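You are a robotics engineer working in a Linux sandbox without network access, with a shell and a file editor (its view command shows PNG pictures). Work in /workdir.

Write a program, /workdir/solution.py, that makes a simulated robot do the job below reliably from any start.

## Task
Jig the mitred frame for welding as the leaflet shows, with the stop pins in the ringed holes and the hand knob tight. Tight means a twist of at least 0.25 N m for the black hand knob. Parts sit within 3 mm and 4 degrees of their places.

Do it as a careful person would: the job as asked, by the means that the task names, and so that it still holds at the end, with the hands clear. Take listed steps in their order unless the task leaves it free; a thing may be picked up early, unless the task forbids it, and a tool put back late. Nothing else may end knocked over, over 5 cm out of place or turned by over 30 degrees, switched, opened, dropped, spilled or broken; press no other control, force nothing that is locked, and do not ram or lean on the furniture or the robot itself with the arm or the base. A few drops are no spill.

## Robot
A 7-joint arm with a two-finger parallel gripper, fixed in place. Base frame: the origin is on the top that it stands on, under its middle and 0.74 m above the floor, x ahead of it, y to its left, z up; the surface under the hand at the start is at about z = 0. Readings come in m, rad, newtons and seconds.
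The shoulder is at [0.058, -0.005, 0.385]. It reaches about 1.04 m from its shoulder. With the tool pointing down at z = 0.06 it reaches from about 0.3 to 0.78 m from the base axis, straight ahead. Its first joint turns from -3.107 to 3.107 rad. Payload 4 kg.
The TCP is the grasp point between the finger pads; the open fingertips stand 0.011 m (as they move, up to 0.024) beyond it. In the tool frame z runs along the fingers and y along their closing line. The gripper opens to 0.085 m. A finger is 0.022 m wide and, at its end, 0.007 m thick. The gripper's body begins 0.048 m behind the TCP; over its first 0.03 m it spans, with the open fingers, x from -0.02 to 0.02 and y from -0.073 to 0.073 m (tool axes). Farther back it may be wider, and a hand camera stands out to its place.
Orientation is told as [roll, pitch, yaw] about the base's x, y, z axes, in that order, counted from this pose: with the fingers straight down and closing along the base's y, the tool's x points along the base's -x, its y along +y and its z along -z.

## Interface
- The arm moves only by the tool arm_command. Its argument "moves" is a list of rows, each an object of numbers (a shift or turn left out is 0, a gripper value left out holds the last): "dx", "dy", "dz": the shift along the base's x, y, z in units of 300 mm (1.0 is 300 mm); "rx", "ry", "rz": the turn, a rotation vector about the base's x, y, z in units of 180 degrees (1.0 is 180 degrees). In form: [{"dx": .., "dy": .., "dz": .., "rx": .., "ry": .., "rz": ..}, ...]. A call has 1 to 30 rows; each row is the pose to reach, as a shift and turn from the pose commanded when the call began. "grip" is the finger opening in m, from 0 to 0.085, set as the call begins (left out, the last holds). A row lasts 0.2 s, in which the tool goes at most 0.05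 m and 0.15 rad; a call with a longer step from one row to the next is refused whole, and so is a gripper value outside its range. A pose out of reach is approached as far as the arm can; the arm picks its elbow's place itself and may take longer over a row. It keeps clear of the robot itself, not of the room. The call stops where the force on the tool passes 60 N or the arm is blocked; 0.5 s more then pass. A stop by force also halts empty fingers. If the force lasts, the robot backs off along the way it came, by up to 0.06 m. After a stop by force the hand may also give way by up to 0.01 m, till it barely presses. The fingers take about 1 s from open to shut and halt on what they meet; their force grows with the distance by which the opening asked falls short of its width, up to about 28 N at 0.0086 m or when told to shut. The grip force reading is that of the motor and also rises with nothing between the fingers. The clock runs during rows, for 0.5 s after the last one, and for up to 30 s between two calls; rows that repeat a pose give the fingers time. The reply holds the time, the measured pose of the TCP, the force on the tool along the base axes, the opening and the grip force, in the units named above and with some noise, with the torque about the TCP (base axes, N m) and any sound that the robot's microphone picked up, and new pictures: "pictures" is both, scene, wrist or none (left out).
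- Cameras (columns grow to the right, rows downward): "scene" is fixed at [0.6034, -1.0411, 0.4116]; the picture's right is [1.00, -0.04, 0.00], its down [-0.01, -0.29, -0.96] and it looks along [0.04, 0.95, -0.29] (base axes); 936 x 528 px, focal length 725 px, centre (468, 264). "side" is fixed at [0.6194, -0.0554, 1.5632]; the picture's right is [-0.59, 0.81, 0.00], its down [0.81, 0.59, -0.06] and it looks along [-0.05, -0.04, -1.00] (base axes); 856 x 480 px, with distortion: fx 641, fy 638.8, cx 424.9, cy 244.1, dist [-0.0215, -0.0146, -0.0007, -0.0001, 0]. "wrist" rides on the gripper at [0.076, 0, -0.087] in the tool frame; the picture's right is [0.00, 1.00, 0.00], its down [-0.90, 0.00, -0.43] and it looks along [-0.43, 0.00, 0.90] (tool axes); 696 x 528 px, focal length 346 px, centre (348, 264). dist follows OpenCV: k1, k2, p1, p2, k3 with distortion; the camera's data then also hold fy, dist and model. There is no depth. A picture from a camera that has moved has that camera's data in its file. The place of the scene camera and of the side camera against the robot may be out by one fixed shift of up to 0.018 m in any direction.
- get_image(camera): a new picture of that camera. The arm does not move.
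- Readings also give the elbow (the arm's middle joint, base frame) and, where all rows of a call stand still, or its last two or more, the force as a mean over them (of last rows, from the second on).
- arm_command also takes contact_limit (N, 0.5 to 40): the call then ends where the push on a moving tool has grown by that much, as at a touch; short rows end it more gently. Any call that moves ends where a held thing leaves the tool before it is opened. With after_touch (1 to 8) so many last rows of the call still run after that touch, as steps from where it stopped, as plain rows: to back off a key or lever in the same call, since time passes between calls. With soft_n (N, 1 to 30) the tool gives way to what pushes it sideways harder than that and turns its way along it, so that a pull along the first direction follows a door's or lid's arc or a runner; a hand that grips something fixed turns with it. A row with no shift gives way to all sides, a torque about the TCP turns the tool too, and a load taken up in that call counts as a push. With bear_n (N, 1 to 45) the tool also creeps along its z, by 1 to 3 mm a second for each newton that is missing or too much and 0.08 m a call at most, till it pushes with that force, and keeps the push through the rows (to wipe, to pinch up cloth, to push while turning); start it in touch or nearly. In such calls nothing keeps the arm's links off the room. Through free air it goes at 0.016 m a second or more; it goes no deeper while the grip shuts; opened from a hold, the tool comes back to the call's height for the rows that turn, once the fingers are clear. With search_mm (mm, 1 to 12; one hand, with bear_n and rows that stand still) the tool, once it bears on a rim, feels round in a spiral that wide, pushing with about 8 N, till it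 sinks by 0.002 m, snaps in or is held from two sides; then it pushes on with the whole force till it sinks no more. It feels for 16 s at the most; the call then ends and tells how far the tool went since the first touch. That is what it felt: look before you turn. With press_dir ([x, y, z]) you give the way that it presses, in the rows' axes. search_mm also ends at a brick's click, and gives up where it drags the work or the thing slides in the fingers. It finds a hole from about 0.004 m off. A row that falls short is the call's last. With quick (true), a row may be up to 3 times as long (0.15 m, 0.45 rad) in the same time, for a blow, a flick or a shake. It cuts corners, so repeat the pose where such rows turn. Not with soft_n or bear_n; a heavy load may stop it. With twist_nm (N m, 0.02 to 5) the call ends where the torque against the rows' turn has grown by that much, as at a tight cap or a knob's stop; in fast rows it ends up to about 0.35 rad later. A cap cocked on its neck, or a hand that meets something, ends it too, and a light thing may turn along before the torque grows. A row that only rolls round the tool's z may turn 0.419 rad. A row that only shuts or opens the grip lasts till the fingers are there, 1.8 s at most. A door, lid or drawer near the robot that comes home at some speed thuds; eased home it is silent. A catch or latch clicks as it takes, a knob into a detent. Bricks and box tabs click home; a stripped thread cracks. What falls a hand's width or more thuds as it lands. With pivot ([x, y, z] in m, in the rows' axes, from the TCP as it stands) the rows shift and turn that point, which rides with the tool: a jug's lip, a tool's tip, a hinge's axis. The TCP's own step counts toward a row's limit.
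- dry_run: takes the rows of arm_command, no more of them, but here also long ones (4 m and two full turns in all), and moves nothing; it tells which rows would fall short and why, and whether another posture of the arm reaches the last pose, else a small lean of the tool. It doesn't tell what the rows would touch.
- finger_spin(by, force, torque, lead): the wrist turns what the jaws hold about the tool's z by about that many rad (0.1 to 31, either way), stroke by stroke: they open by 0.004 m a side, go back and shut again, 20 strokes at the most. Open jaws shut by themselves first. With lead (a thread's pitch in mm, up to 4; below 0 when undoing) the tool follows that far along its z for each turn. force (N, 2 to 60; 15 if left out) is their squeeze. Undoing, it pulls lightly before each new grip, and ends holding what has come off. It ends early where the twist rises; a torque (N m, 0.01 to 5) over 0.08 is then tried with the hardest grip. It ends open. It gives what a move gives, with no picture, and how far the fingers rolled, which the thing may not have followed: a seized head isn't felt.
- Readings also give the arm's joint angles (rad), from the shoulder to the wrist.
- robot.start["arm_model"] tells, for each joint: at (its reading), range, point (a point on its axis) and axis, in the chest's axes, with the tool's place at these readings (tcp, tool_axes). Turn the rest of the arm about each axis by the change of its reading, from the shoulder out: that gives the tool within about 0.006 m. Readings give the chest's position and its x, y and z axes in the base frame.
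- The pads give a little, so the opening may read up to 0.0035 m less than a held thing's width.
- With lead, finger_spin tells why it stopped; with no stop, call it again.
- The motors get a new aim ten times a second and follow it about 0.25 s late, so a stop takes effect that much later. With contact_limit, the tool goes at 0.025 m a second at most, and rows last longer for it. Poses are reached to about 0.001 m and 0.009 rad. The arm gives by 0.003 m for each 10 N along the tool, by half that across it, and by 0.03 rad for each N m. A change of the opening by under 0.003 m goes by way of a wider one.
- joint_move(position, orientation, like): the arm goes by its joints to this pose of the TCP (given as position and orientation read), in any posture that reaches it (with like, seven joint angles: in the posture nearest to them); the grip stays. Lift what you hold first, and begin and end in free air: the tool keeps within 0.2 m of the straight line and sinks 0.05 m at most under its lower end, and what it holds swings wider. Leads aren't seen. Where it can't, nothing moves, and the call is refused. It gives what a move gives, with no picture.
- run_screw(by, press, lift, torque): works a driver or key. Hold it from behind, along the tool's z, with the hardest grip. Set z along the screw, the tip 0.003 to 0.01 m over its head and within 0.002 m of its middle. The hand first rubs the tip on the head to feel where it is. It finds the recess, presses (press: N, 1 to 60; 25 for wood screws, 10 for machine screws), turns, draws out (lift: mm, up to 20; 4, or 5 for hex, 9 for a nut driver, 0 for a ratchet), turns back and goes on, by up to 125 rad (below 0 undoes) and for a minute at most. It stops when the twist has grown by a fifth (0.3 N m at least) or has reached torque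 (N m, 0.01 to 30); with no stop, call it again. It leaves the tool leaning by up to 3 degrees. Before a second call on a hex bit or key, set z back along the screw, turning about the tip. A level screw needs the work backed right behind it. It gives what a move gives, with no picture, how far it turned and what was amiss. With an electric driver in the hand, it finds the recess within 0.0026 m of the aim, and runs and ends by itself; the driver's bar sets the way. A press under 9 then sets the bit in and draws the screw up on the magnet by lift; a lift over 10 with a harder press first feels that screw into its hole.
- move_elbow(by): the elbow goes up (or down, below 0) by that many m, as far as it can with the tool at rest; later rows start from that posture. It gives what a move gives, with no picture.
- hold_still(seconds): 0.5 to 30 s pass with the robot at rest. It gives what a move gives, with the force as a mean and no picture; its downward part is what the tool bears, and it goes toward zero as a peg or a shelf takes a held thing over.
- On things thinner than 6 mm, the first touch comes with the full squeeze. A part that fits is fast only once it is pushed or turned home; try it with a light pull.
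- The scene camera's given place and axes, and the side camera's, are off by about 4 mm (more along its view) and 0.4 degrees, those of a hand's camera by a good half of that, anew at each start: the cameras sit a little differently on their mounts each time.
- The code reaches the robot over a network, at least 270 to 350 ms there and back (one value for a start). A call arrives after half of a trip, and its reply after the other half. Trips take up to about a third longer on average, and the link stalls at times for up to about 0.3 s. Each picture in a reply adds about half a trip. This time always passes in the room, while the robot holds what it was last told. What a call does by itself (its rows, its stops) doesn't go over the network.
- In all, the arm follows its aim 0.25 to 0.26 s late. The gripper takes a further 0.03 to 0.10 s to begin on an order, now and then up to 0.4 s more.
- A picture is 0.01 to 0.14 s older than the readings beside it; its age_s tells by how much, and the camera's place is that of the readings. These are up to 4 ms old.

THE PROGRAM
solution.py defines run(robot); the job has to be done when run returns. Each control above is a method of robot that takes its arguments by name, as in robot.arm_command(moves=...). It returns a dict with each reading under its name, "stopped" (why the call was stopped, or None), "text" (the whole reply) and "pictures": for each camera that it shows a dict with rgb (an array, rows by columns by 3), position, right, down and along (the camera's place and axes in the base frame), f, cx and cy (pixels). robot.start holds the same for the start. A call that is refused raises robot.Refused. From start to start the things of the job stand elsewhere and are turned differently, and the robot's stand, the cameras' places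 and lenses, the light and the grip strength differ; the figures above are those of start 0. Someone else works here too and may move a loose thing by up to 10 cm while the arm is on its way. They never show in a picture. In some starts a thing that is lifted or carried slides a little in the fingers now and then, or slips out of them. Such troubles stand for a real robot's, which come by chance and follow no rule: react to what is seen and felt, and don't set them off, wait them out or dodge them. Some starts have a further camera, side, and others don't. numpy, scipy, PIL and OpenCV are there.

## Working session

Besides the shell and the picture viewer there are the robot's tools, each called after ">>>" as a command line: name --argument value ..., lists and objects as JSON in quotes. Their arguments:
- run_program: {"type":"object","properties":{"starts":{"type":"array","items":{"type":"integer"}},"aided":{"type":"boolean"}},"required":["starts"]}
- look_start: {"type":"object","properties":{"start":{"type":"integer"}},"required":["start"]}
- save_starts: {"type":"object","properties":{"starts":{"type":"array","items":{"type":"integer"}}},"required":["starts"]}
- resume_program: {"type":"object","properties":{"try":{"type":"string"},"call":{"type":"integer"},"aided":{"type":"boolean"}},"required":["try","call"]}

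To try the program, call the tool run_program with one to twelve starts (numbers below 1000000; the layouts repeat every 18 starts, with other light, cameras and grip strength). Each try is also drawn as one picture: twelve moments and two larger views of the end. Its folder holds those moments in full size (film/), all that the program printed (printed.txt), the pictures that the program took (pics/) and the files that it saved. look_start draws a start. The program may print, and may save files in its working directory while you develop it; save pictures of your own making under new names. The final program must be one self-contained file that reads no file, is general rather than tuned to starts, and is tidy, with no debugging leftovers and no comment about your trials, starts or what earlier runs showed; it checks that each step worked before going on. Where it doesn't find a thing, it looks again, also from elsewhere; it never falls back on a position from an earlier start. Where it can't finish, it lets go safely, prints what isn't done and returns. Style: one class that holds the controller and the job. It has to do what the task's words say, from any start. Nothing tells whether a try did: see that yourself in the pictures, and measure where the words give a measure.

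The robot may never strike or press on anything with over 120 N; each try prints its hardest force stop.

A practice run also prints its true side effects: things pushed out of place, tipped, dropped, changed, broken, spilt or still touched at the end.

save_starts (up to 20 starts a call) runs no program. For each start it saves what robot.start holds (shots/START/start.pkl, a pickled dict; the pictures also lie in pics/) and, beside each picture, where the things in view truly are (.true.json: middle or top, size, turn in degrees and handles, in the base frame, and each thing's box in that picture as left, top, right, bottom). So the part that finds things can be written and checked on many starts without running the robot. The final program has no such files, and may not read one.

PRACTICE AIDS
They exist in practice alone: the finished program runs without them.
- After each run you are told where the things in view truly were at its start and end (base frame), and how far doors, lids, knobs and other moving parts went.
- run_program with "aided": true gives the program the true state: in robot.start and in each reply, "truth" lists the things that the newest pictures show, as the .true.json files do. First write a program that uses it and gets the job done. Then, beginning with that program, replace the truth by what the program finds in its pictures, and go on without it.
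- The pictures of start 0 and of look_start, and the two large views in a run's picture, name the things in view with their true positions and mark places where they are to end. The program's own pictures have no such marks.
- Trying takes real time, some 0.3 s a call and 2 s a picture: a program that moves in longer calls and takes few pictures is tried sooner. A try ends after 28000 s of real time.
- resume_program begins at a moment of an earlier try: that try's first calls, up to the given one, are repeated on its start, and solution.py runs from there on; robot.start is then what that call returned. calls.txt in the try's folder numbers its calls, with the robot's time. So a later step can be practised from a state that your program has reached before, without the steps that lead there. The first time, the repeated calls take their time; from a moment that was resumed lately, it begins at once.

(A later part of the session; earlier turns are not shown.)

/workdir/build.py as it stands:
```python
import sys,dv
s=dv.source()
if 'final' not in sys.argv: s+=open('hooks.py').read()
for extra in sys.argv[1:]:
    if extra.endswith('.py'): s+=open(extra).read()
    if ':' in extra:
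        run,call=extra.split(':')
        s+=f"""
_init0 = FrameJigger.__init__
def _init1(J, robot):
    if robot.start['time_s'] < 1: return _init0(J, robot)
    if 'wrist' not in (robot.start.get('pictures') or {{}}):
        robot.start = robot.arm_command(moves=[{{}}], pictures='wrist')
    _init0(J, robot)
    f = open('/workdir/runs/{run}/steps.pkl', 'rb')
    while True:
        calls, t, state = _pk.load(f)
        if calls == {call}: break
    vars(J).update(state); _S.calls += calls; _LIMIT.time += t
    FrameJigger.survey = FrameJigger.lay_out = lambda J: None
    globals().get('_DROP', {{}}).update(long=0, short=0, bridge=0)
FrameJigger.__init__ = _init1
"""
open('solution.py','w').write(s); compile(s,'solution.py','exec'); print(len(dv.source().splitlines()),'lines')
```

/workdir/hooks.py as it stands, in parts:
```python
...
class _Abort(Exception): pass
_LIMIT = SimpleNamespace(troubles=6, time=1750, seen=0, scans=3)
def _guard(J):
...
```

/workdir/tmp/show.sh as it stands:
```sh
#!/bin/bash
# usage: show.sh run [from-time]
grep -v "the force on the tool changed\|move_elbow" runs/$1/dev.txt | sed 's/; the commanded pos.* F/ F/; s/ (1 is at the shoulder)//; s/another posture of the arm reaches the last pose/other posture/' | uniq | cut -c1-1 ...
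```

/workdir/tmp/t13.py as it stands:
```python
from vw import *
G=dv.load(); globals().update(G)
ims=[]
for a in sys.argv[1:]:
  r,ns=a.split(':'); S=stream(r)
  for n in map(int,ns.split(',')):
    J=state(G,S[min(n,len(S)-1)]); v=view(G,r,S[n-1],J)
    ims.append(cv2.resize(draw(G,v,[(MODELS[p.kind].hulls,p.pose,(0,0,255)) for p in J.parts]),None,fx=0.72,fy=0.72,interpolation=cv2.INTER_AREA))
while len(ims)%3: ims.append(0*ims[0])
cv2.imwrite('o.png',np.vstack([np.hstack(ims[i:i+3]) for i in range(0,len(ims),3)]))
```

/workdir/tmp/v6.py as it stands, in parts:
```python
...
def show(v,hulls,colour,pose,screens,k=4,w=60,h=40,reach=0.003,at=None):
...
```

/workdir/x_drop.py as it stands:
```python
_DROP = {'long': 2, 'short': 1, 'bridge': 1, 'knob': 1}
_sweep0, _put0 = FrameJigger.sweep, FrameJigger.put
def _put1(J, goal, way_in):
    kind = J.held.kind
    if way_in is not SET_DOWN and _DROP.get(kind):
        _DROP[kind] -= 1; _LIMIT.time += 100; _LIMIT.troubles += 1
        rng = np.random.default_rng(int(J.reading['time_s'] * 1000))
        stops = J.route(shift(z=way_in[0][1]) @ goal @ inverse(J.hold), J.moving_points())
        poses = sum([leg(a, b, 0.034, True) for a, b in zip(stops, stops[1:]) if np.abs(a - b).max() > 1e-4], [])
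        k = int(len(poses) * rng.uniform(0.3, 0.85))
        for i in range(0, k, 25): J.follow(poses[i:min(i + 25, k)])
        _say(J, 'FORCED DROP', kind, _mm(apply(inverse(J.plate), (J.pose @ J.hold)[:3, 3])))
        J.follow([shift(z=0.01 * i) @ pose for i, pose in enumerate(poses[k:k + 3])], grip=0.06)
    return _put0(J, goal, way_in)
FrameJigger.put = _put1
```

```bash
cd /workdir; for r in runs/023_*; do tmp/show.sh $(basename $r); done
```

```text
[  12.6 c4 v0]  unwound [-0.054, 0.529, 0.552, 1.508, -0.29, 1.187, -2.487]
[  82.7 c37 v14] survey 12 plate (385.4,74.4,41.7) -45.02 mount [ 75.7   0.1 -86.5] ['stand', 'plate', 'leaflet', 'wall', 'rack', 'cradle', 'clutter'] [] lacks []
[ 114.8 c38 v14] laid out
[ 114.8 c39 v14]  plan long lean0 roll62 grip(0.0,-0.0,16.5) open43 slide0 goal(0.0,75.0,12.5) err(-0.3,0.6,-0.8) tilt 0/0 dyaw 0.2
[ 114.8 c40 v14]  plan long lean0 roll65 grip(0.0,0.0,16.5) open43 slide0 goal(0.0,75.0,12.5) err(-0.7,-0.1,-0.8) tilt 0/0 dyaw 0.3
[ 114.8 c40 v14]  plan short None err(-0.4,0.4,-0.8) tilt 0/0 dyaw 0.3
[ 114.8 c41 v14]  plan short lean0 roll65 grip(30.0,0.0,16.5) open43 slide0 goal(-124.7,-0.0,12.5) err(-0.5,0.2,-0.8) tilt 0/0 dyaw 0.3
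[ 128.9 c47 v16] inspect short (542.4,-38.0,12.2) moved(1.3,0.5,0.0) q0.76 err(0.9,-0.2,-0.8) tilt 0/0 dyaw 0.7 known 12
[ 128.9 c47 v16]  plan short None err(0.9,-0.2,-0.8) tilt 0/0 dyaw 0.7
[ 132.6 c48 v16]  plan short None err(0.9,-0.2,-0.8) tilt 0/0 dyaw 0.7
[ 161.6 c59 v17]  shoved short (28.9,-7.9,0.0) lean [  4.4  -0.  -14.4]
[ 171.0 c65 v19] inspect short (572.7,-45.5,12.2) moved(-2.2,-1.2,0.0) q0.76 err(0.6,-0.0,-0.8) tilt 0/0 dyaw 0.4 known 12
[ 171.0 c66 v19]  plan short lean0 roll43 grip(30.0,0.0,16.5) open43 slide0 goal(-124.7,-0.0,12.5) err(0.6,-0.0,-0.8) tilt 0/0 dyaw 0.4
real 232 cpu 83 calls 70 views 19
[  14.6 c4 v0]  unwound [0.033, 0.478, -0.192, 1.456, 0.093, 1.215, 2.906]
[  80.9 c36 v14] survey 12 plate (456.2,3.9,42.1) -45.01 mount [ 78.8   0.1 -90.1] ['stand', 'plate', 'leaflet', 'wall', 'rack', 'cradle', 'clutter'] [] lacks []
[ 113.7 c37 v14] laid out
[ 113.7 c37 v14]  plan long None err(-0.5,1.4,-0.4) tilt 0/0 dyaw -0.4
[ 113.7 c38 v14]  plan long lean7 roll64 grip(-2.0,0.0,16.4) open43 slide0 goal(-0.0,75.0,12.5) err(-0.5,0.3,-0.4) tilt 0/0 dyaw 0.3
[ 113.7 c39 v14]  plan short lean0 roll74 grip(30.0,0.0,16.5) open43 slide0 goal(-124.7,0.0,12.5) err(-0.2,0.6,-0.4) tilt 0/0 dyaw 0.3
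[ 113.7 c40 v14]  plan short lean0 roll51 grip(-30.0,0.0,16.5) open43 slide0 goal(124.7,0.0,12.5) err(-0.1,0.3,-0.4) tilt 0/0 dyaw 0.3
[ 127.0 c46 v16] inspect long (875.5,-285.0,12.6) moved(0.4,0.1,0.0) q0.86 err(-0.3,1.0,-0.4) tilt 0/0 dyaw -0.5 known 12
[ 127.0 c46 v16]  plan long None err(-0.3,1.0,-0.4) tilt 0/0 dyaw -0.5
[ 148.8 c55 v17]  stroke side True (-121.7,45.6,0.0) lean [34.4 -0.2 -0.3] at (-99.4,-30.5,19.3)
[ 148.8 c55 v17]  shoved long (-72.5,8.3,0.0) lean [34.5  0.7  0.7]
[ 157.8 c61 v19] inspect long (803.4,-276.6,12.6) moved(16.5,26.1,-0.0) q0.71 err(0.2,0.5,-0.4) tilt 0/0 dyaw -0.1 known 12
[ 157.8 c62 v19]  plan long lean35 roll71 grip(-11.5,0.0,16.4) open43 slide0 goal(-0.0,75.0,12.5) err(0.2,0.5,-0.4) tilt 0/0 dyaw -0.1
real 207 cpu 71 calls 65 views 19
```

```bash
cd /workdir; sed -i 's/troubles=6, time=1750, seen=0, scans=3/troubles=9, time=1900, seen=0, scans=5/; s/'"'"'TOP'"'"' if top else '"'"'side'"'"', r,/'"'"'TOP'"'"' if top else '"'"'side'"'"', bool(r),/' hooks.py; python3 build.py x_drop.py
```

```text
1780 lines
```

>>> run_program --starts '[65,66]' --aided true

```text
start 65: the program ran to its end; ended at 1096 s after 572 calls; force stops 0; side effects: none; picture: runs/024_start65/film.png
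truly, at the start (base frame, m): stop pin middle [0.358, -0.133, 0.03], turned 18.0 degrees; stop pin middle [0.385, 0.399, 0.03], turned 5.0 degrees; stop pin middle [0.525, 0.172, 0.03], turned -47.0 degrees; stop pin middle [0.377, 0.265, 0.03], turned -71.0 degrees; stop pin middle [0.275, 0.382, 0.03], turned 99.0 degrees; stop pin middle [0.275, 0.127, 0.012], turned 141.0 degrees; long mitred tube middle [0.746, -0.248, 0.013], turned 41.0 degrees; long mitred tube middle [0.877, -0.285, 0.013], turned 70.0 degrees; short mitred tube middle [0.563, -0.188, 0.013], turned -147.0 degrees; short mitred tube middle [0.633, -0.222, 0.013], turned 55.0 degrees; red clamp bridge middle [0.156, 0.198, 0.017], turned -45.0 degrees; black hand knob middle [0.155, 0.304, 0.014], turned 108.0 degrees; fixture leaflet middle [0.651, 0.252, 0.133], turned -45.0 degrees; marker pen middle [0.375, 0.573, 0.009], turned -60.0 degrees
truly, at the end (base frame, m): stop pin middle [0.562, -0.102, 0.052], turned 25.0 degrees; stop pin middle [0.456, -0.138, 0.052], turned -75.0 degrees; stop pin middle [0.456, 0.145, 0.052], turned -40.0 degrees; stop pin middle [0.598, 0.004, 0.052], turned -112.0 degrees; stop pin middle [0.35, 0.109, 0.052], turned 55.0 degrees; stop pin middle [0.314, 0.003, 0.052], turned 79.0 degrees; long mitred tube middle [0.51, 0.056, 0.055], turned -45.0 degrees; long mitred tube middle [0.885, -0.289, 0.013], turned 70.0 degrees; short mitred tube middle [0.563, -0.188, 0.013], turned -147.0 degrees; short mitred tube middle [0.633, -0.222, 0.013], turned 55.0 degrees; red clamp bridge middle [0.156, 0.198, 0.017], turned -45.0 degrees; black hand knob middle [0.155, 0.304, 0.014], turned 108.0 degrees
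the long slipped from the fingers; trying again
the long slipped from the fingers; trying again
EXC <run_path>._Abort: dev abort

start 66: the program ran to its end; ended at 1345 s after 613 calls; force stops 0; side effects: none; picture: runs/024_start66/film.png
truly, at the start (base frame, m): stop pin middle [0.522, 0.005, 0.03], turned -89.0 degrees; stop pin middle [0.49, -0.343, 0.03], turned 177.0 degrees; stop pin middle [0.504, -0.066, 0.03], turned -176.0 degrees; stop pin middle [0.319, 0.119, 0.03], turned -173.0 degrees; stop pin middle [0.483, -0.195, 0.03], turned -14.0 degrees; stop pin middle [0.271, -0.094, 0.03], turned -114.0 degrees; long mitred tube middle [0.202, -0.684, 0.013], turned 0.0 degrees; long mitred tube middle [0.299, -0.798, 0.013], turned 31.0 degrees; short mitred tube middle [0.24, -0.59, 0.013], turned -11.0 degrees; short mitred tube middle [0.102, -0.453, 0.013], turned -52.0 degrees; red clamp bridge middle [0.25, 0.03, 0.017], turned -90.0 degrees; black hand knob middle [0.465, 0.142, 0.014], turned -44.0 degrees
truly, at the end (base frame, m): stop pin middle [0.325, -0.17, 0.052], turned -113.0 degrees; stop pin middle [0.224, -0.42, 0.052], turned 150.0 degrees; stop pin middle [0.425, -0.22, 0.052], turned 171.0 degrees; stop pin middle [0.225, -0.22, 0.052], turned 114.0 degrees; stop pin middle [0.425, -0.42, 0.052], turned -38.0 degrees; stop pin middle [0.325, -0.471, 0.052], turned -165.0 degrees; long mitred tube middle [0.278, -0.592, 0.013], turned -23.0 degrees; long mitred tube middle [0.291, -0.686, 0.016], turned 11.0 degrees; short mitred tube middle [0.232, -0.6, 0.013], turned -23.0 degrees; short mitred tube middle [0.102, -0.453, 0.013], turned -52.0 degrees; red clamp bridge middle [0.25, 0.03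, 0.017], turned -90.0 degrees; black hand knob middle [0.465, 0.142, 0.014], turned -44.0 degrees; fixture leaflet middle [0.644, -0.431, 0.133], turned -86.0 degrees
the long is no longer where it was; trying again
the long slipped from the fingers; trying again
EXC <run_path>._Abort: dev abort
```

```bash
cd /workdir; cat > tmp/sh2.sh <<'EOF'
#!/bin/bash
for r in "$@"; do echo "== $r"; tmp/show.sh $(basename $r) | grep -v "plan [a-z]* lean\|held saw\|picked\|let go\|inspect pin.*q0.[789]\|mitres 0.[01]\| verify .* q0.[6-9]"; done
EOF
chmod +x tmp/sh2.sh; tmp/sh2.sh runs/024_*
```

```text
== runs/024_start65
[  10.7 c3 v0]  unwound [0.602, 0.572, -0.164, 1.508, 0.101, 1.07, 2.353]
[  74.5 c35 v14] survey 12 plate (456.2,3.5,42.4) -44.99 mount [ 73.8   1.2 -84.6] ['stand', 'plate', 'leaflet', 'wall', 'cradle', 'clutter'] [] lacks []
[ 108.0 c36 v14] laid out
[ 118.5 c42 v16]  plan pin None err(0.4,0.2,0.6) tilt 90/90
[ 370.2 c200 v38] inspect pin (275.4,127.2,12.6) moved(-0.2,0.2,-0.0) q1.00 err(0.2,0.3,0.6) tilt 90/90 known 12
[ 370.2 c200 v38]  plan pin None err(0.2,0.3,0.6) tilt 90/90
[ 480.7 c262 v46] verified [0, 2, 2, 1, 1]
[ 490.8 c268 v48] inspect long (745.2,-248.7,12.9) moved(1.4,1.1,-0.0) q0.71 err(0.8,-0.1,-0.1) tilt 0/0 dyaw 0.7 known 12
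[ 514.5 c281 v49] FORCED DROP long (73.0,91.8,67.5)
   TROUBLE the long slipped from the fingers c282
[ 527.0 c290 v51] inspect long (533.6,43.7,129.4) moved(16.3,-25.3,-47.0) q0.90 SIDE err(-4.4,-0.7,-0.5) tilt 16/90 dyaw 0.6 known 12
[ 544.0 c296 v53] inspect long (549.9,18.4,82.3) moved(4.6,-1.3,1.9) q0.84 SIDE err(0.7,-0.7,-0.0) tilt 16/90 dyaw 0.5 known 12
[ 544.0 c296 v53]  rolled False
[ 596.9 c322 v56] inspect long (521.2,-340.6,12.1) moved(-0.7,-0.5,0.7) q0.69 SIDE err(1.0,-0.7,-0.1) tilt 0/90 dyaw -0.1 known 12
[ 621.8 c328 v57]  stroke TOP True (16.6,28.5,-0.0) lean [0.  0.  5.2] at (0.0,12.5,36.5)
[ 621.8 c328 v57]  rolled True
[ 630.9 c334 v59] inspect long (527.5,-329.0,12.9) moved(-3.0,-1.1,-0.0) q0.65 err(0.5,0.1,-0.1) tilt 0/0 dyaw 0.1 known 12
[ 649.3 c345 v60] FORCED DROP long (253.5,-129.3,87.0)
   TROUBLE the long slipped from the fingers c346
[ 661.5 c354 v62]  mitres 0.32
[ 661.5 c354 v62] inspect long (556.8,-182.1,148.8) moved(-49.8,-146.2,-135.9) q0.59 SIDE err(0.6,0.8,-0.1) tilt 0/90 dyaw 0.1 known 12
[ 675.9 c360 v64] inspect long (507.1,-328.3,12.9) moved(-9.8,6.8,0.0) q0.67 SIDE err(12.5,0.8,-0.1) tilt 0/90 dyaw 0.2 known 12
[ 700.9 c366 v65]  stroke TOP True (-18.8,-27.1,0.0) lean [0.  0.  2.9] at (-0.0,12.5,36.5)
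[ 700.9 c366 v65]  rolled True
[ 710.0 c372 v67] inspect long (489.3,-333.1,12.9) moved(11.9,-3.7,-0.0) q0.64 err(-0.0,0.2,-0.1) tilt 0/0 dyaw -0.1 known 12
[ 755.6 c399 v69]  check long OK (0.5,0.6,-0.0) q0.89 err(-0.4,0.4,-0.1) tilt 0/0 dyaw 0.0
[ 766.5 c405 v71] inspect long (875.7,-285.5,12.9) moved(0.4,-0.0,-0.0) q0.79 err(-0.9,0.7,-0.1) tilt 0/0 dyaw -0.5 known 12
[ 766.5 c405 v71]  plan long None err(-0.9,0.7,-0.1) tilt 0/0 dyaw -0.5
[ 789.7 c415 v72]  stroke TOP True (-159.2,59.6,0.0) lean [30.1  0.   0. ] at (0.2,-1.0,38.7)
[ 789.7 c415 v72]  shoved long (-159.2,59.6,0.0) lean [30.   0.1 -0.1]
[ 797.7 c421 v74] inspect long (716.8,-225.9,12.9) NOT FOUND known 11
[ 804.6 c424 v74]  unwound [-0.307, 1.187, 0.129, 0.456, -0.12, 1.503, 0.035]
[ 835.9 c440 v82] searched; lacks []
[ 847.7 c446 v84] inspect long (880.3,-287.1,12.9) moved(0.4,0.8,-0.0) q0.69 err(0.5,0.5,-0.1) tilt 0/0 dyaw -0.1 known 12
[ 847.7 c446 v84]  plan long None err(0.5,0.5,-0.1) tilt 0/0 dyaw -0.1
[ 868.0 c454 v85]  stroke TOP True (-159.7,58.3,0.0) lean [30.1  0.   0. ] at (-0.4,-1.0,38.7)
[ 868.0 c454 v85]  shoved long (-159.7,58.3,0.0) lean [29.8  0.3  0.2]
[ 876.1 c460 v87] inspect long (721.0,-228.0,12.9) NOT FOUND known 11
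[ 884.0 c463 v87]  unwound [-0.333, 1.216, -0.021, 0.389, 0.019, 1.536, -0.01]
[ 921.4 c483 v97] searched; lacks []
[ 936.0 c490 v99] inspect long (878.8,-286.5,12.9) moved(0.4,0.9,-0.0) q0.69 err(1.0,1.2,-0.1) tilt 0/0 dyaw 0.0 known 12
[ 936.0 c490 v99]  plan long None err(1.0,1.2,-0.1) tilt 0/0 dyaw 0.0
[ 960.0 c501 v100]  stroke TOP True (-159.8,58.1,0.0) lean [30.1  0.   0. ] at (-0.4,-0.7,38.7)
[ 960.0 c501 v100]  shoved long (-159.8,58.1,0.0) lean [29.8 -0.5 -0.7]
[ 968.1 c507 v102] inspect long (719.4,-227.5,12.9) NOT FOUND known 11
[ 975.2 c510 v102]  unwound [-0.356, 1.201, -0.112, 0.433, 0.099, 1.511, -0.024]
[1006.5 c526 v110] searched; lacks []
[1018.3 c532 v112] inspect long (882.3,-287.6,12.9) moved(-0.2,0.7,-0.0) q0.68 err(1.1,0.3,-0.1) tilt 0/0 dyaw 0.0 known 12
[1018.3 c532 v112]  plan long None err(1.1,0.3,-0.1) tilt 0/0 dyaw 0.0
[1042.5 c543 v113]  stroke TOP True (-159.8,58.1,0.0) lean [30.1  0.   0. ] at (-0.3,-1.0,38.7)
[1042.5 c543 v113]  shoved long (-159.8,58.1,0.0) lean [30.1 -0.4 -0.4]
[1050.6 c549 v115] inspect long (722.3,-228.8,12.9) NOT FOUND known 11
[1058.5 c552 v115]  unwound [-0.344, 1.218, -0.044, 0.393, 0.037, 1.532, -0.002]
[1095.9 c572 v125] searched; lacks ['long']
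Traceback (most recent call last):
  File "solution.py", line 1854, in run
    try: _run(_Robot(robot))
         ~~~~^^^^^^^^^^^^^^^
  File "solution.py", line 1780, in run
    FrameJigger(robot).run()
    ~~~~~~~~~~~~~~~~~~~~~~^^
  File "solution.py", line 1771, in run
    self.do_job()
    ~~~~~~~~~~~^^
  File "solution.py", line 1752, in do_job
    self.attempt(self.fetch, kind)
    ~~~~~~~~~~~~^^^^^^^^^^^^^^^^^^
  File "solution.py", line 1738, in attempt
    self.recover()
    ~~~~~~~~~~~~^^
  File "solution.py", line 1811, in g
    b = before(J, *a, **k) if before else None
        ~~~~~~^^^^^^^^^^^^
  File "solution.py", line 1842, in _guard
    if _LIMIT.seen > _LIMIT.troubles or J.scans >= _LIMIT.scans or J.reading['time_s'] > _LIMIT.time: raise _Abort('dev abort')
                                                                                                      ^^^^^^^^^^^^^^^^^^^^^^^^^
<run_path>._Abort: dev abort

real 1031 cpu 139 calls 572 views 125
== runs/024_start66
[   9.3 c3 v0]  unwound [-1.236, 0.342, 0.075, 1.531, -0.026, 1.271, -1.827]
[  75.5 c35 v14] survey 12 plate (324.9,-320.1,42.7) -90.05 mount [ 75.6  -1.1 -86.4] ['stand', 'plate', 'leaflet', 'wall', 'rack', 'cradle', 'clutter'] [] lacks []
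[ 107.3 c36 v14] laid out
      c124 arm_command {'bear_n': 10, 'search_mm': 4, 'press_dir': [0, 0, -1]} stopped in row 4: it sank and bears again, or is held from two sides F [-0.4, -0.9, 0.7] w 0.0247
[ 419.4 c218 v40] verified [0, 2, 2, 1, 1]
[ 429.8 c224 v42] inspect long (201.3,-682.9,13.2) moved(-0.3,-0.6,-0.0) q0.77 err(-1.1,0.5,0.2) tilt 0/0 dyaw -0.2 known 12
   TROUBLE the long is no longer where it was c227
[ 452.2 c234 v45] inspect long (200.9,-683.5,13.2) moved(-56.9,-30.7,-0.0) q0.68 err(0.1,0.8,0.2) tilt 0/0 dyaw -0.4 known 12
[ 481.7 c247 v46] FORCED DROP long (223.3,-7.5,86.5)
   TROUBLE the long slipped from the fingers c248
[ 494.0 c256 v48] inspect long (360.8,-466.3,150.2) moved(-75.8,-118.8,-139.4) q0.67 SIDE err(-0.6,-1.4,-2.2) tilt 0/90 dyaw 0.1 known 12
[ 509.3 c262 v50] inspect long (285.0,-585.1,10.9) moved(0.3,-0.1,-0.4) q0.64 SIDE err(-0.3,-1.3,-2.6) tilt 0/90 dyaw 0.5 known 12
[ 509.3 c262 v50]  rolled False
[ 509.3 c262 v50]  plan long None err(-0.3,-1.3,-2.6) tilt 0/90 dyaw 0.5
[ 537.1 c273 v51]  stroke side True (-16.6,-25.0,0.0) lean [-0.   0.  27.3] at (109.4,34.8,16.7)
[ 537.1 c273 v51]  shoved long (-11.1,-11.0,0.0) lean [ 0.   0.2 29.5]
[ 548.0 c279 v53] inspect long (274.2,-596.2,10.4) NOT FOUND known 11
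[ 558.3 c285 v55] inspect long (298.2,-797.0,13.2) moved(-0.3,-0.4,-0.0) q0.76 err(-0.6,1.1,0.2) tilt 0/0 dyaw -0.5 known 11
[ 558.3 c285 v55]  plan long None err(-0.6,1.1,0.2) tilt 0/0 dyaw -0.5
[ 577.4 c292 v56]  stroke TOP True (-34.8,125.3,0.0) lean [25.8  0.   0. ] at (-0.8,-3.1,38.9)
[ 577.4 c292 v56]  shoved long (-34.8,125.3,0.0) lean [25.5 -0.5  0. ]
[ 585.7 c298 v58] inspect long (263.2,-672.1,13.2) moved(36.6,-127.6,-0.0) q0.76 err(-1.5,0.0,0.2) tilt 0/0 dyaw -0.2 known 11
[ 585.7 c298 v58]  plan long None err(-1.5,0.0,0.2) tilt 0/0 dyaw -0.2
[ 605.1 c305 v59]  stroke TOP True (-35.4,125.1,0.0) lean [25.8  0.   0. ] at (-2.4,-3.9,38.9)
[ 605.1 c305 v59]  shoved long (-35.4,125.1,0.0) lean [25.8 -0.5 -0.7]
[ 613.6 c311 v61] inspect long (264.3,-674.6,13.2) moved(39.8,-126.3,0.0) q0.75 err(-0.7,0.5,0.2) tilt 0/0 dyaw -0.1 known 11
[ 613.6 c311 v61]  plan long None err(-0.7,0.5,0.2) tilt 0/0 dyaw -0.1
[ 633.4 c318 v62]  stroke TOP True (-2.3,150.0,0.0) lean [ 25.8  -0.  -15. ] at (-2.1,-4.5,39.5)
[ 633.4 c318 v62]  shoved long (-2.3,150.0,0.0) lean [ 25.6  -2.  -19.1]
[ 642.1 c324 v64] inspect long (301.8,-651.0,13.2) moved(2.3,-69.5,-0.0) q0.60 err(0.3,0.5,0.2) tilt 0/0 dyaw -0.1 known 11
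[ 642.1 c324 v64]  plan long None err(0.3,0.5,0.2) tilt 0/0 dyaw -0.1
[ 661.4 c331 v65]  stroke TOP True (-29.5,63.5,0.0) lean [12.9 -0.  -0. ] at (0.4,-9.2,38.4)
[ 661.4 c331 v65]  shoved long (-29.5,63.5,0.0) lean [12.9  0.   0.6]
[ 670.5 c337 v67] inspect long (274.6,-656.9,13.2) NOT FOUND known 10
[ 678.4 c340 v67]  unwound [-1.274, 0.686, -0.017, 1.922, -0.131, -0.045, 0.14]
[ 710.8 c356 v75] searched; lacks ['long']
[ 723.4 c362 v77]  mitres 0.47
[ 723.4 c362 v77] inspect long (296.3,-703.6,13.2) moved(-1.6,1.0,0.0) q0.46 err(-0.5,9.5,-2.8) tilt 0/44 dyaw -0.2 known 11
[ 723.4 c362 v77]  plan long None err(-0.5,9.5,-2.8) tilt 0/44 dyaw -0.2
[ 749.4 c369 v78]  stroke TOP True (-20.2,45.7,0.0) lean [ 8.6 -0.  -0. ] at (-0.9,-9.2,37.9)
[ 749.4 c369 v78]  shoved long (-20.2,45.7,0.0) lean [8.8 0.  0.3]
[ 758.2 c375 v80] inspect long (274.5,-656.8,13.2) NOT FOUND known 10
[ 765.7 c378 v80]  unwound [-1.279, 0.684, -0.026, 1.923, -0.216, -0.047, 0.225]
[ 804.6 c398 v90] searched; lacks ['long']
[ 815.9 c404 v92] inspect long (288.6,-692.4,13.2) moved(2.5,2.0,0.0) q0.41 SIDE err(0.0,-9.0,-2.8) tilt 0/133 dyaw 0.3 known 11
[ 841.5 c413 v93]  stroke TOP False (-10.4,31.3,-0.0) lean [-0.   0.  89.8] at (0.0,-12.5,36.5)
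[ 841.5 c413 v93]  rolled True
[ 854.5 c420 v95] inspect long (291.1,-690.4,13.2) moved(-1.2,0.2,-0.0) q0.40 SIDE err(1.1,-9.6,-2.8) tilt 0/133 dyaw 0.4 known 11
[ 873.1 c425 v96]  stroke TOP False (-10.4,31.3,-0.0) lean [-0.  0. 90.] at (-0.0,-12.5,36.5)
[ 873.1 c425 v96]  rolled True
[ 883.7 c431 v98] inspect long (289.9,-690.3,13.2) moved(-0.1,-0.2,-0.0) q0.40 SIDE err(1.3,-9.5,-2.8) tilt 0/133 dyaw 0.3 known 11
[ 902.5 c436 v99]  stroke TOP False (-10.4,31.3,-0.0) lean [-0.   0.  89.9] at (-0.0,-12.5,36.5)
[ 902.5 c436 v99]  rolled True
[ 914.4 c443 v101] inspect long (289.8,-690.4,13.2) moved(0.3,0.3,-0.0) q0.39 SIDE err(0.9,-9.7,-2.8) tilt 0/133 dyaw 0.3 known 11
[ 935.2 c449 v102]  stroke TOP False (-10.3,31.3,-0.0) lean [-0.   0.  89.8] at (-0.0,-12.5,36.5)
[ 935.2 c449 v102]  rolled True
[ 947.1 c456 v104] inspect long (290.1,-690.1,13.2) moved(-0.3,-0.3,0.0) q0.40 SIDE err(1.2,-9.5,-2.8) tilt 0/133 dyaw 0.3 known 11
[ 969.0 c463 v105]  stroke TOP False (-10.4,31.3,-0.0) lean [-0.   0.  89.9] at (-0.0,-12.5,36.5)
[ 969.0 c463 v105]  rolled True
[ 981.9 c470 v107] inspect long (289.8,-690.3,13.2) moved(0.1,0.3,0.0) q0.39 SIDE err(1.1,-9.8,-2.8) tilt 0/133 dyaw 0.4 known 11
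[1001.3 c475 v108]  stroke TOP False (-10.4,31.3,-0.0) lean [-0.  0. 90.] at (-0.0,-12.5,36.5)
[1001.3 c475 v108]  rolled True
[1013.7 c482 v110] inspect long (289.9,-690.1,13.2) moved(-0.2,-0.3,-0.0) q0.38 SIDE err(1.4,-9.5,-2.8) tilt 0/133 dyaw 0.4 known 11
[1033.8 c487 v111]  stroke TOP False (-10.4,31.3,-0.0) lean [-0.  0. 90.] at (-0.0,-12.5,36.5)
[1033.8 c487 v111]  rolled True
[1046.1 c494 v113] inspect long (289.7,-690.4,13.2) moved(0.2,0.3,0.0) q0.39 SIDE err(1.1,-9.7,-2.8) tilt 0/133 dyaw 0.4 known 11
[1065.5 c499 v114]  stroke TOP False (-10.4,31.3,-0.0) lean [-0.  0. 90.] at (-0.0,-12.5,36.5)
[1065.5 c499 v114]  rolled True
[1077.4 c506 v116] inspect long (289.9,-690.1,13.2) moved(1.6,-4.4,-0.0) q0.39 SIDE err(1.0,-5.0,-2.8) tilt 0/133 dyaw 0.4 known 11
[1104.8 c513 v117]  stroke TOP True (-10.4,31.3,-0.0) lean [-0.  0. 90.] at (-0.0,-12.5,36.5)
[1104.8 c513 v117]  rolled True
[1117.2 c520 v119] inspect long (287.1,-681.2,13.2) moved(12.4,-33.5,0.0) q0.67 SIDE err(-0.2,1.4,0.2) tilt 0/90 dyaw -0.3 known 11
[1117.2 c520 v119]  rolled False
[1117.2 c520 v119]  plan long None err(-0.2,1.4,0.2) tilt 0/90 dyaw -0.3
[1146.8 c529 v120]  stroke TOP True (-21.3,66.7,0.0) lean [12.9  0.   0. ] at (0.1,-9.2,38.4)
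[1146.8 c529 v120]  shoved long (-21.3,66.7,0.0) lean [13.  -0.  -0.1]
[1157.8 c536 v122] inspect long (278.1,-648.1,13.2) moved(14.9,-47.2,-0.0) q0.64 SIDE err(-0.2,-0.7,0.2) tilt 0/90 dyaw 0.0 known 11
[1191.1 c545 v123]  stroke TOP True (-6.9,32.3,-0.0) lean [-0.   0.  83.4] at (-0.0,-12.5,36.5)
[1191.1 c545 v123]  rolled True
[1201.6 c551 v125] inspect long (290.1,-681.6,13.2) moved(2.5,-14.6,-0.0) q0.66 SIDE err(-0.2,0.9,0.2) tilt 0/90 dyaw -0.3 known 11
[1230.7 c558 v126]  stroke TOP True (-6.7,32.3,0.0) lean [ -0.    0.  -96.9] at (-0.0,12.5,36.5)
[1230.7 c558 v126]  rolled True
[1244.6 c565 v128] inspect long (289.8,-682.4,13.2) NOT FOUND known 10
[1253.6 c568 v128]  unwound [-1.112, 0.789, 0.204, 2.11, 0.209, -0.539, -1.056]
[1285.9 c584 v136] searched; lacks ['long']
[1297.9 c590 v138] inspect long (297.5,-674.6,13.2) NOT FOUND known 10
[1306.3 c593 v138]  unwound [-1.332, 0.782, -0.119, 2.107, -0.099, -0.518, 0.154]
[1345.0 c613 v148] searched; lacks ['long']
Traceback (most recent call last):
  File "solution.py", line 1854, in run
    try: _run(_Robot(robot))
         ~~~~^^^^^^^^^^^^^^^
  File "solution.py", line 1780, in run
    FrameJigger(robot).run()
    ~~~~~~~~~~~~~~~~~~~~~~^^
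  File "solution.py", line 1771, in run
    self.do_job()
    ~~~~~~~~~~~^^
  File "solution.py", line 1752, in do_job
    self.attempt(self.fetch, kind)
    ~~~~~~~~~~~~^^^^^^^^^^^^^^^^^^
  File "solution.py", line 1738, in attempt
    self.recover()
    ~~~~~~~~~~~~^^
  File "solution.py", line 1811, in g
    b = before(J, *a, **k) if before else None
        ~~~~~~^^^^^^^^^^^^
  File "solution.py", line 1842, in _guard
    if _LIMIT.seen > _LIMIT.troubles or J.scans >= _LIMIT.scans or J.reading['time_s'] > _LIMIT.time: raise _Abort('dev abort')
                                                                                                      ^^^^^^^^^^^^^^^^^^^^^^^^^
<run_path>._Abort: dev abort

real 1283 cpu 195 calls 613 views 148
```

```bash
cd /workdir/tmp; python3 t13.py 024_start66:48,49,50,52,53,67,76,77,128
```

```text
(no output)
```

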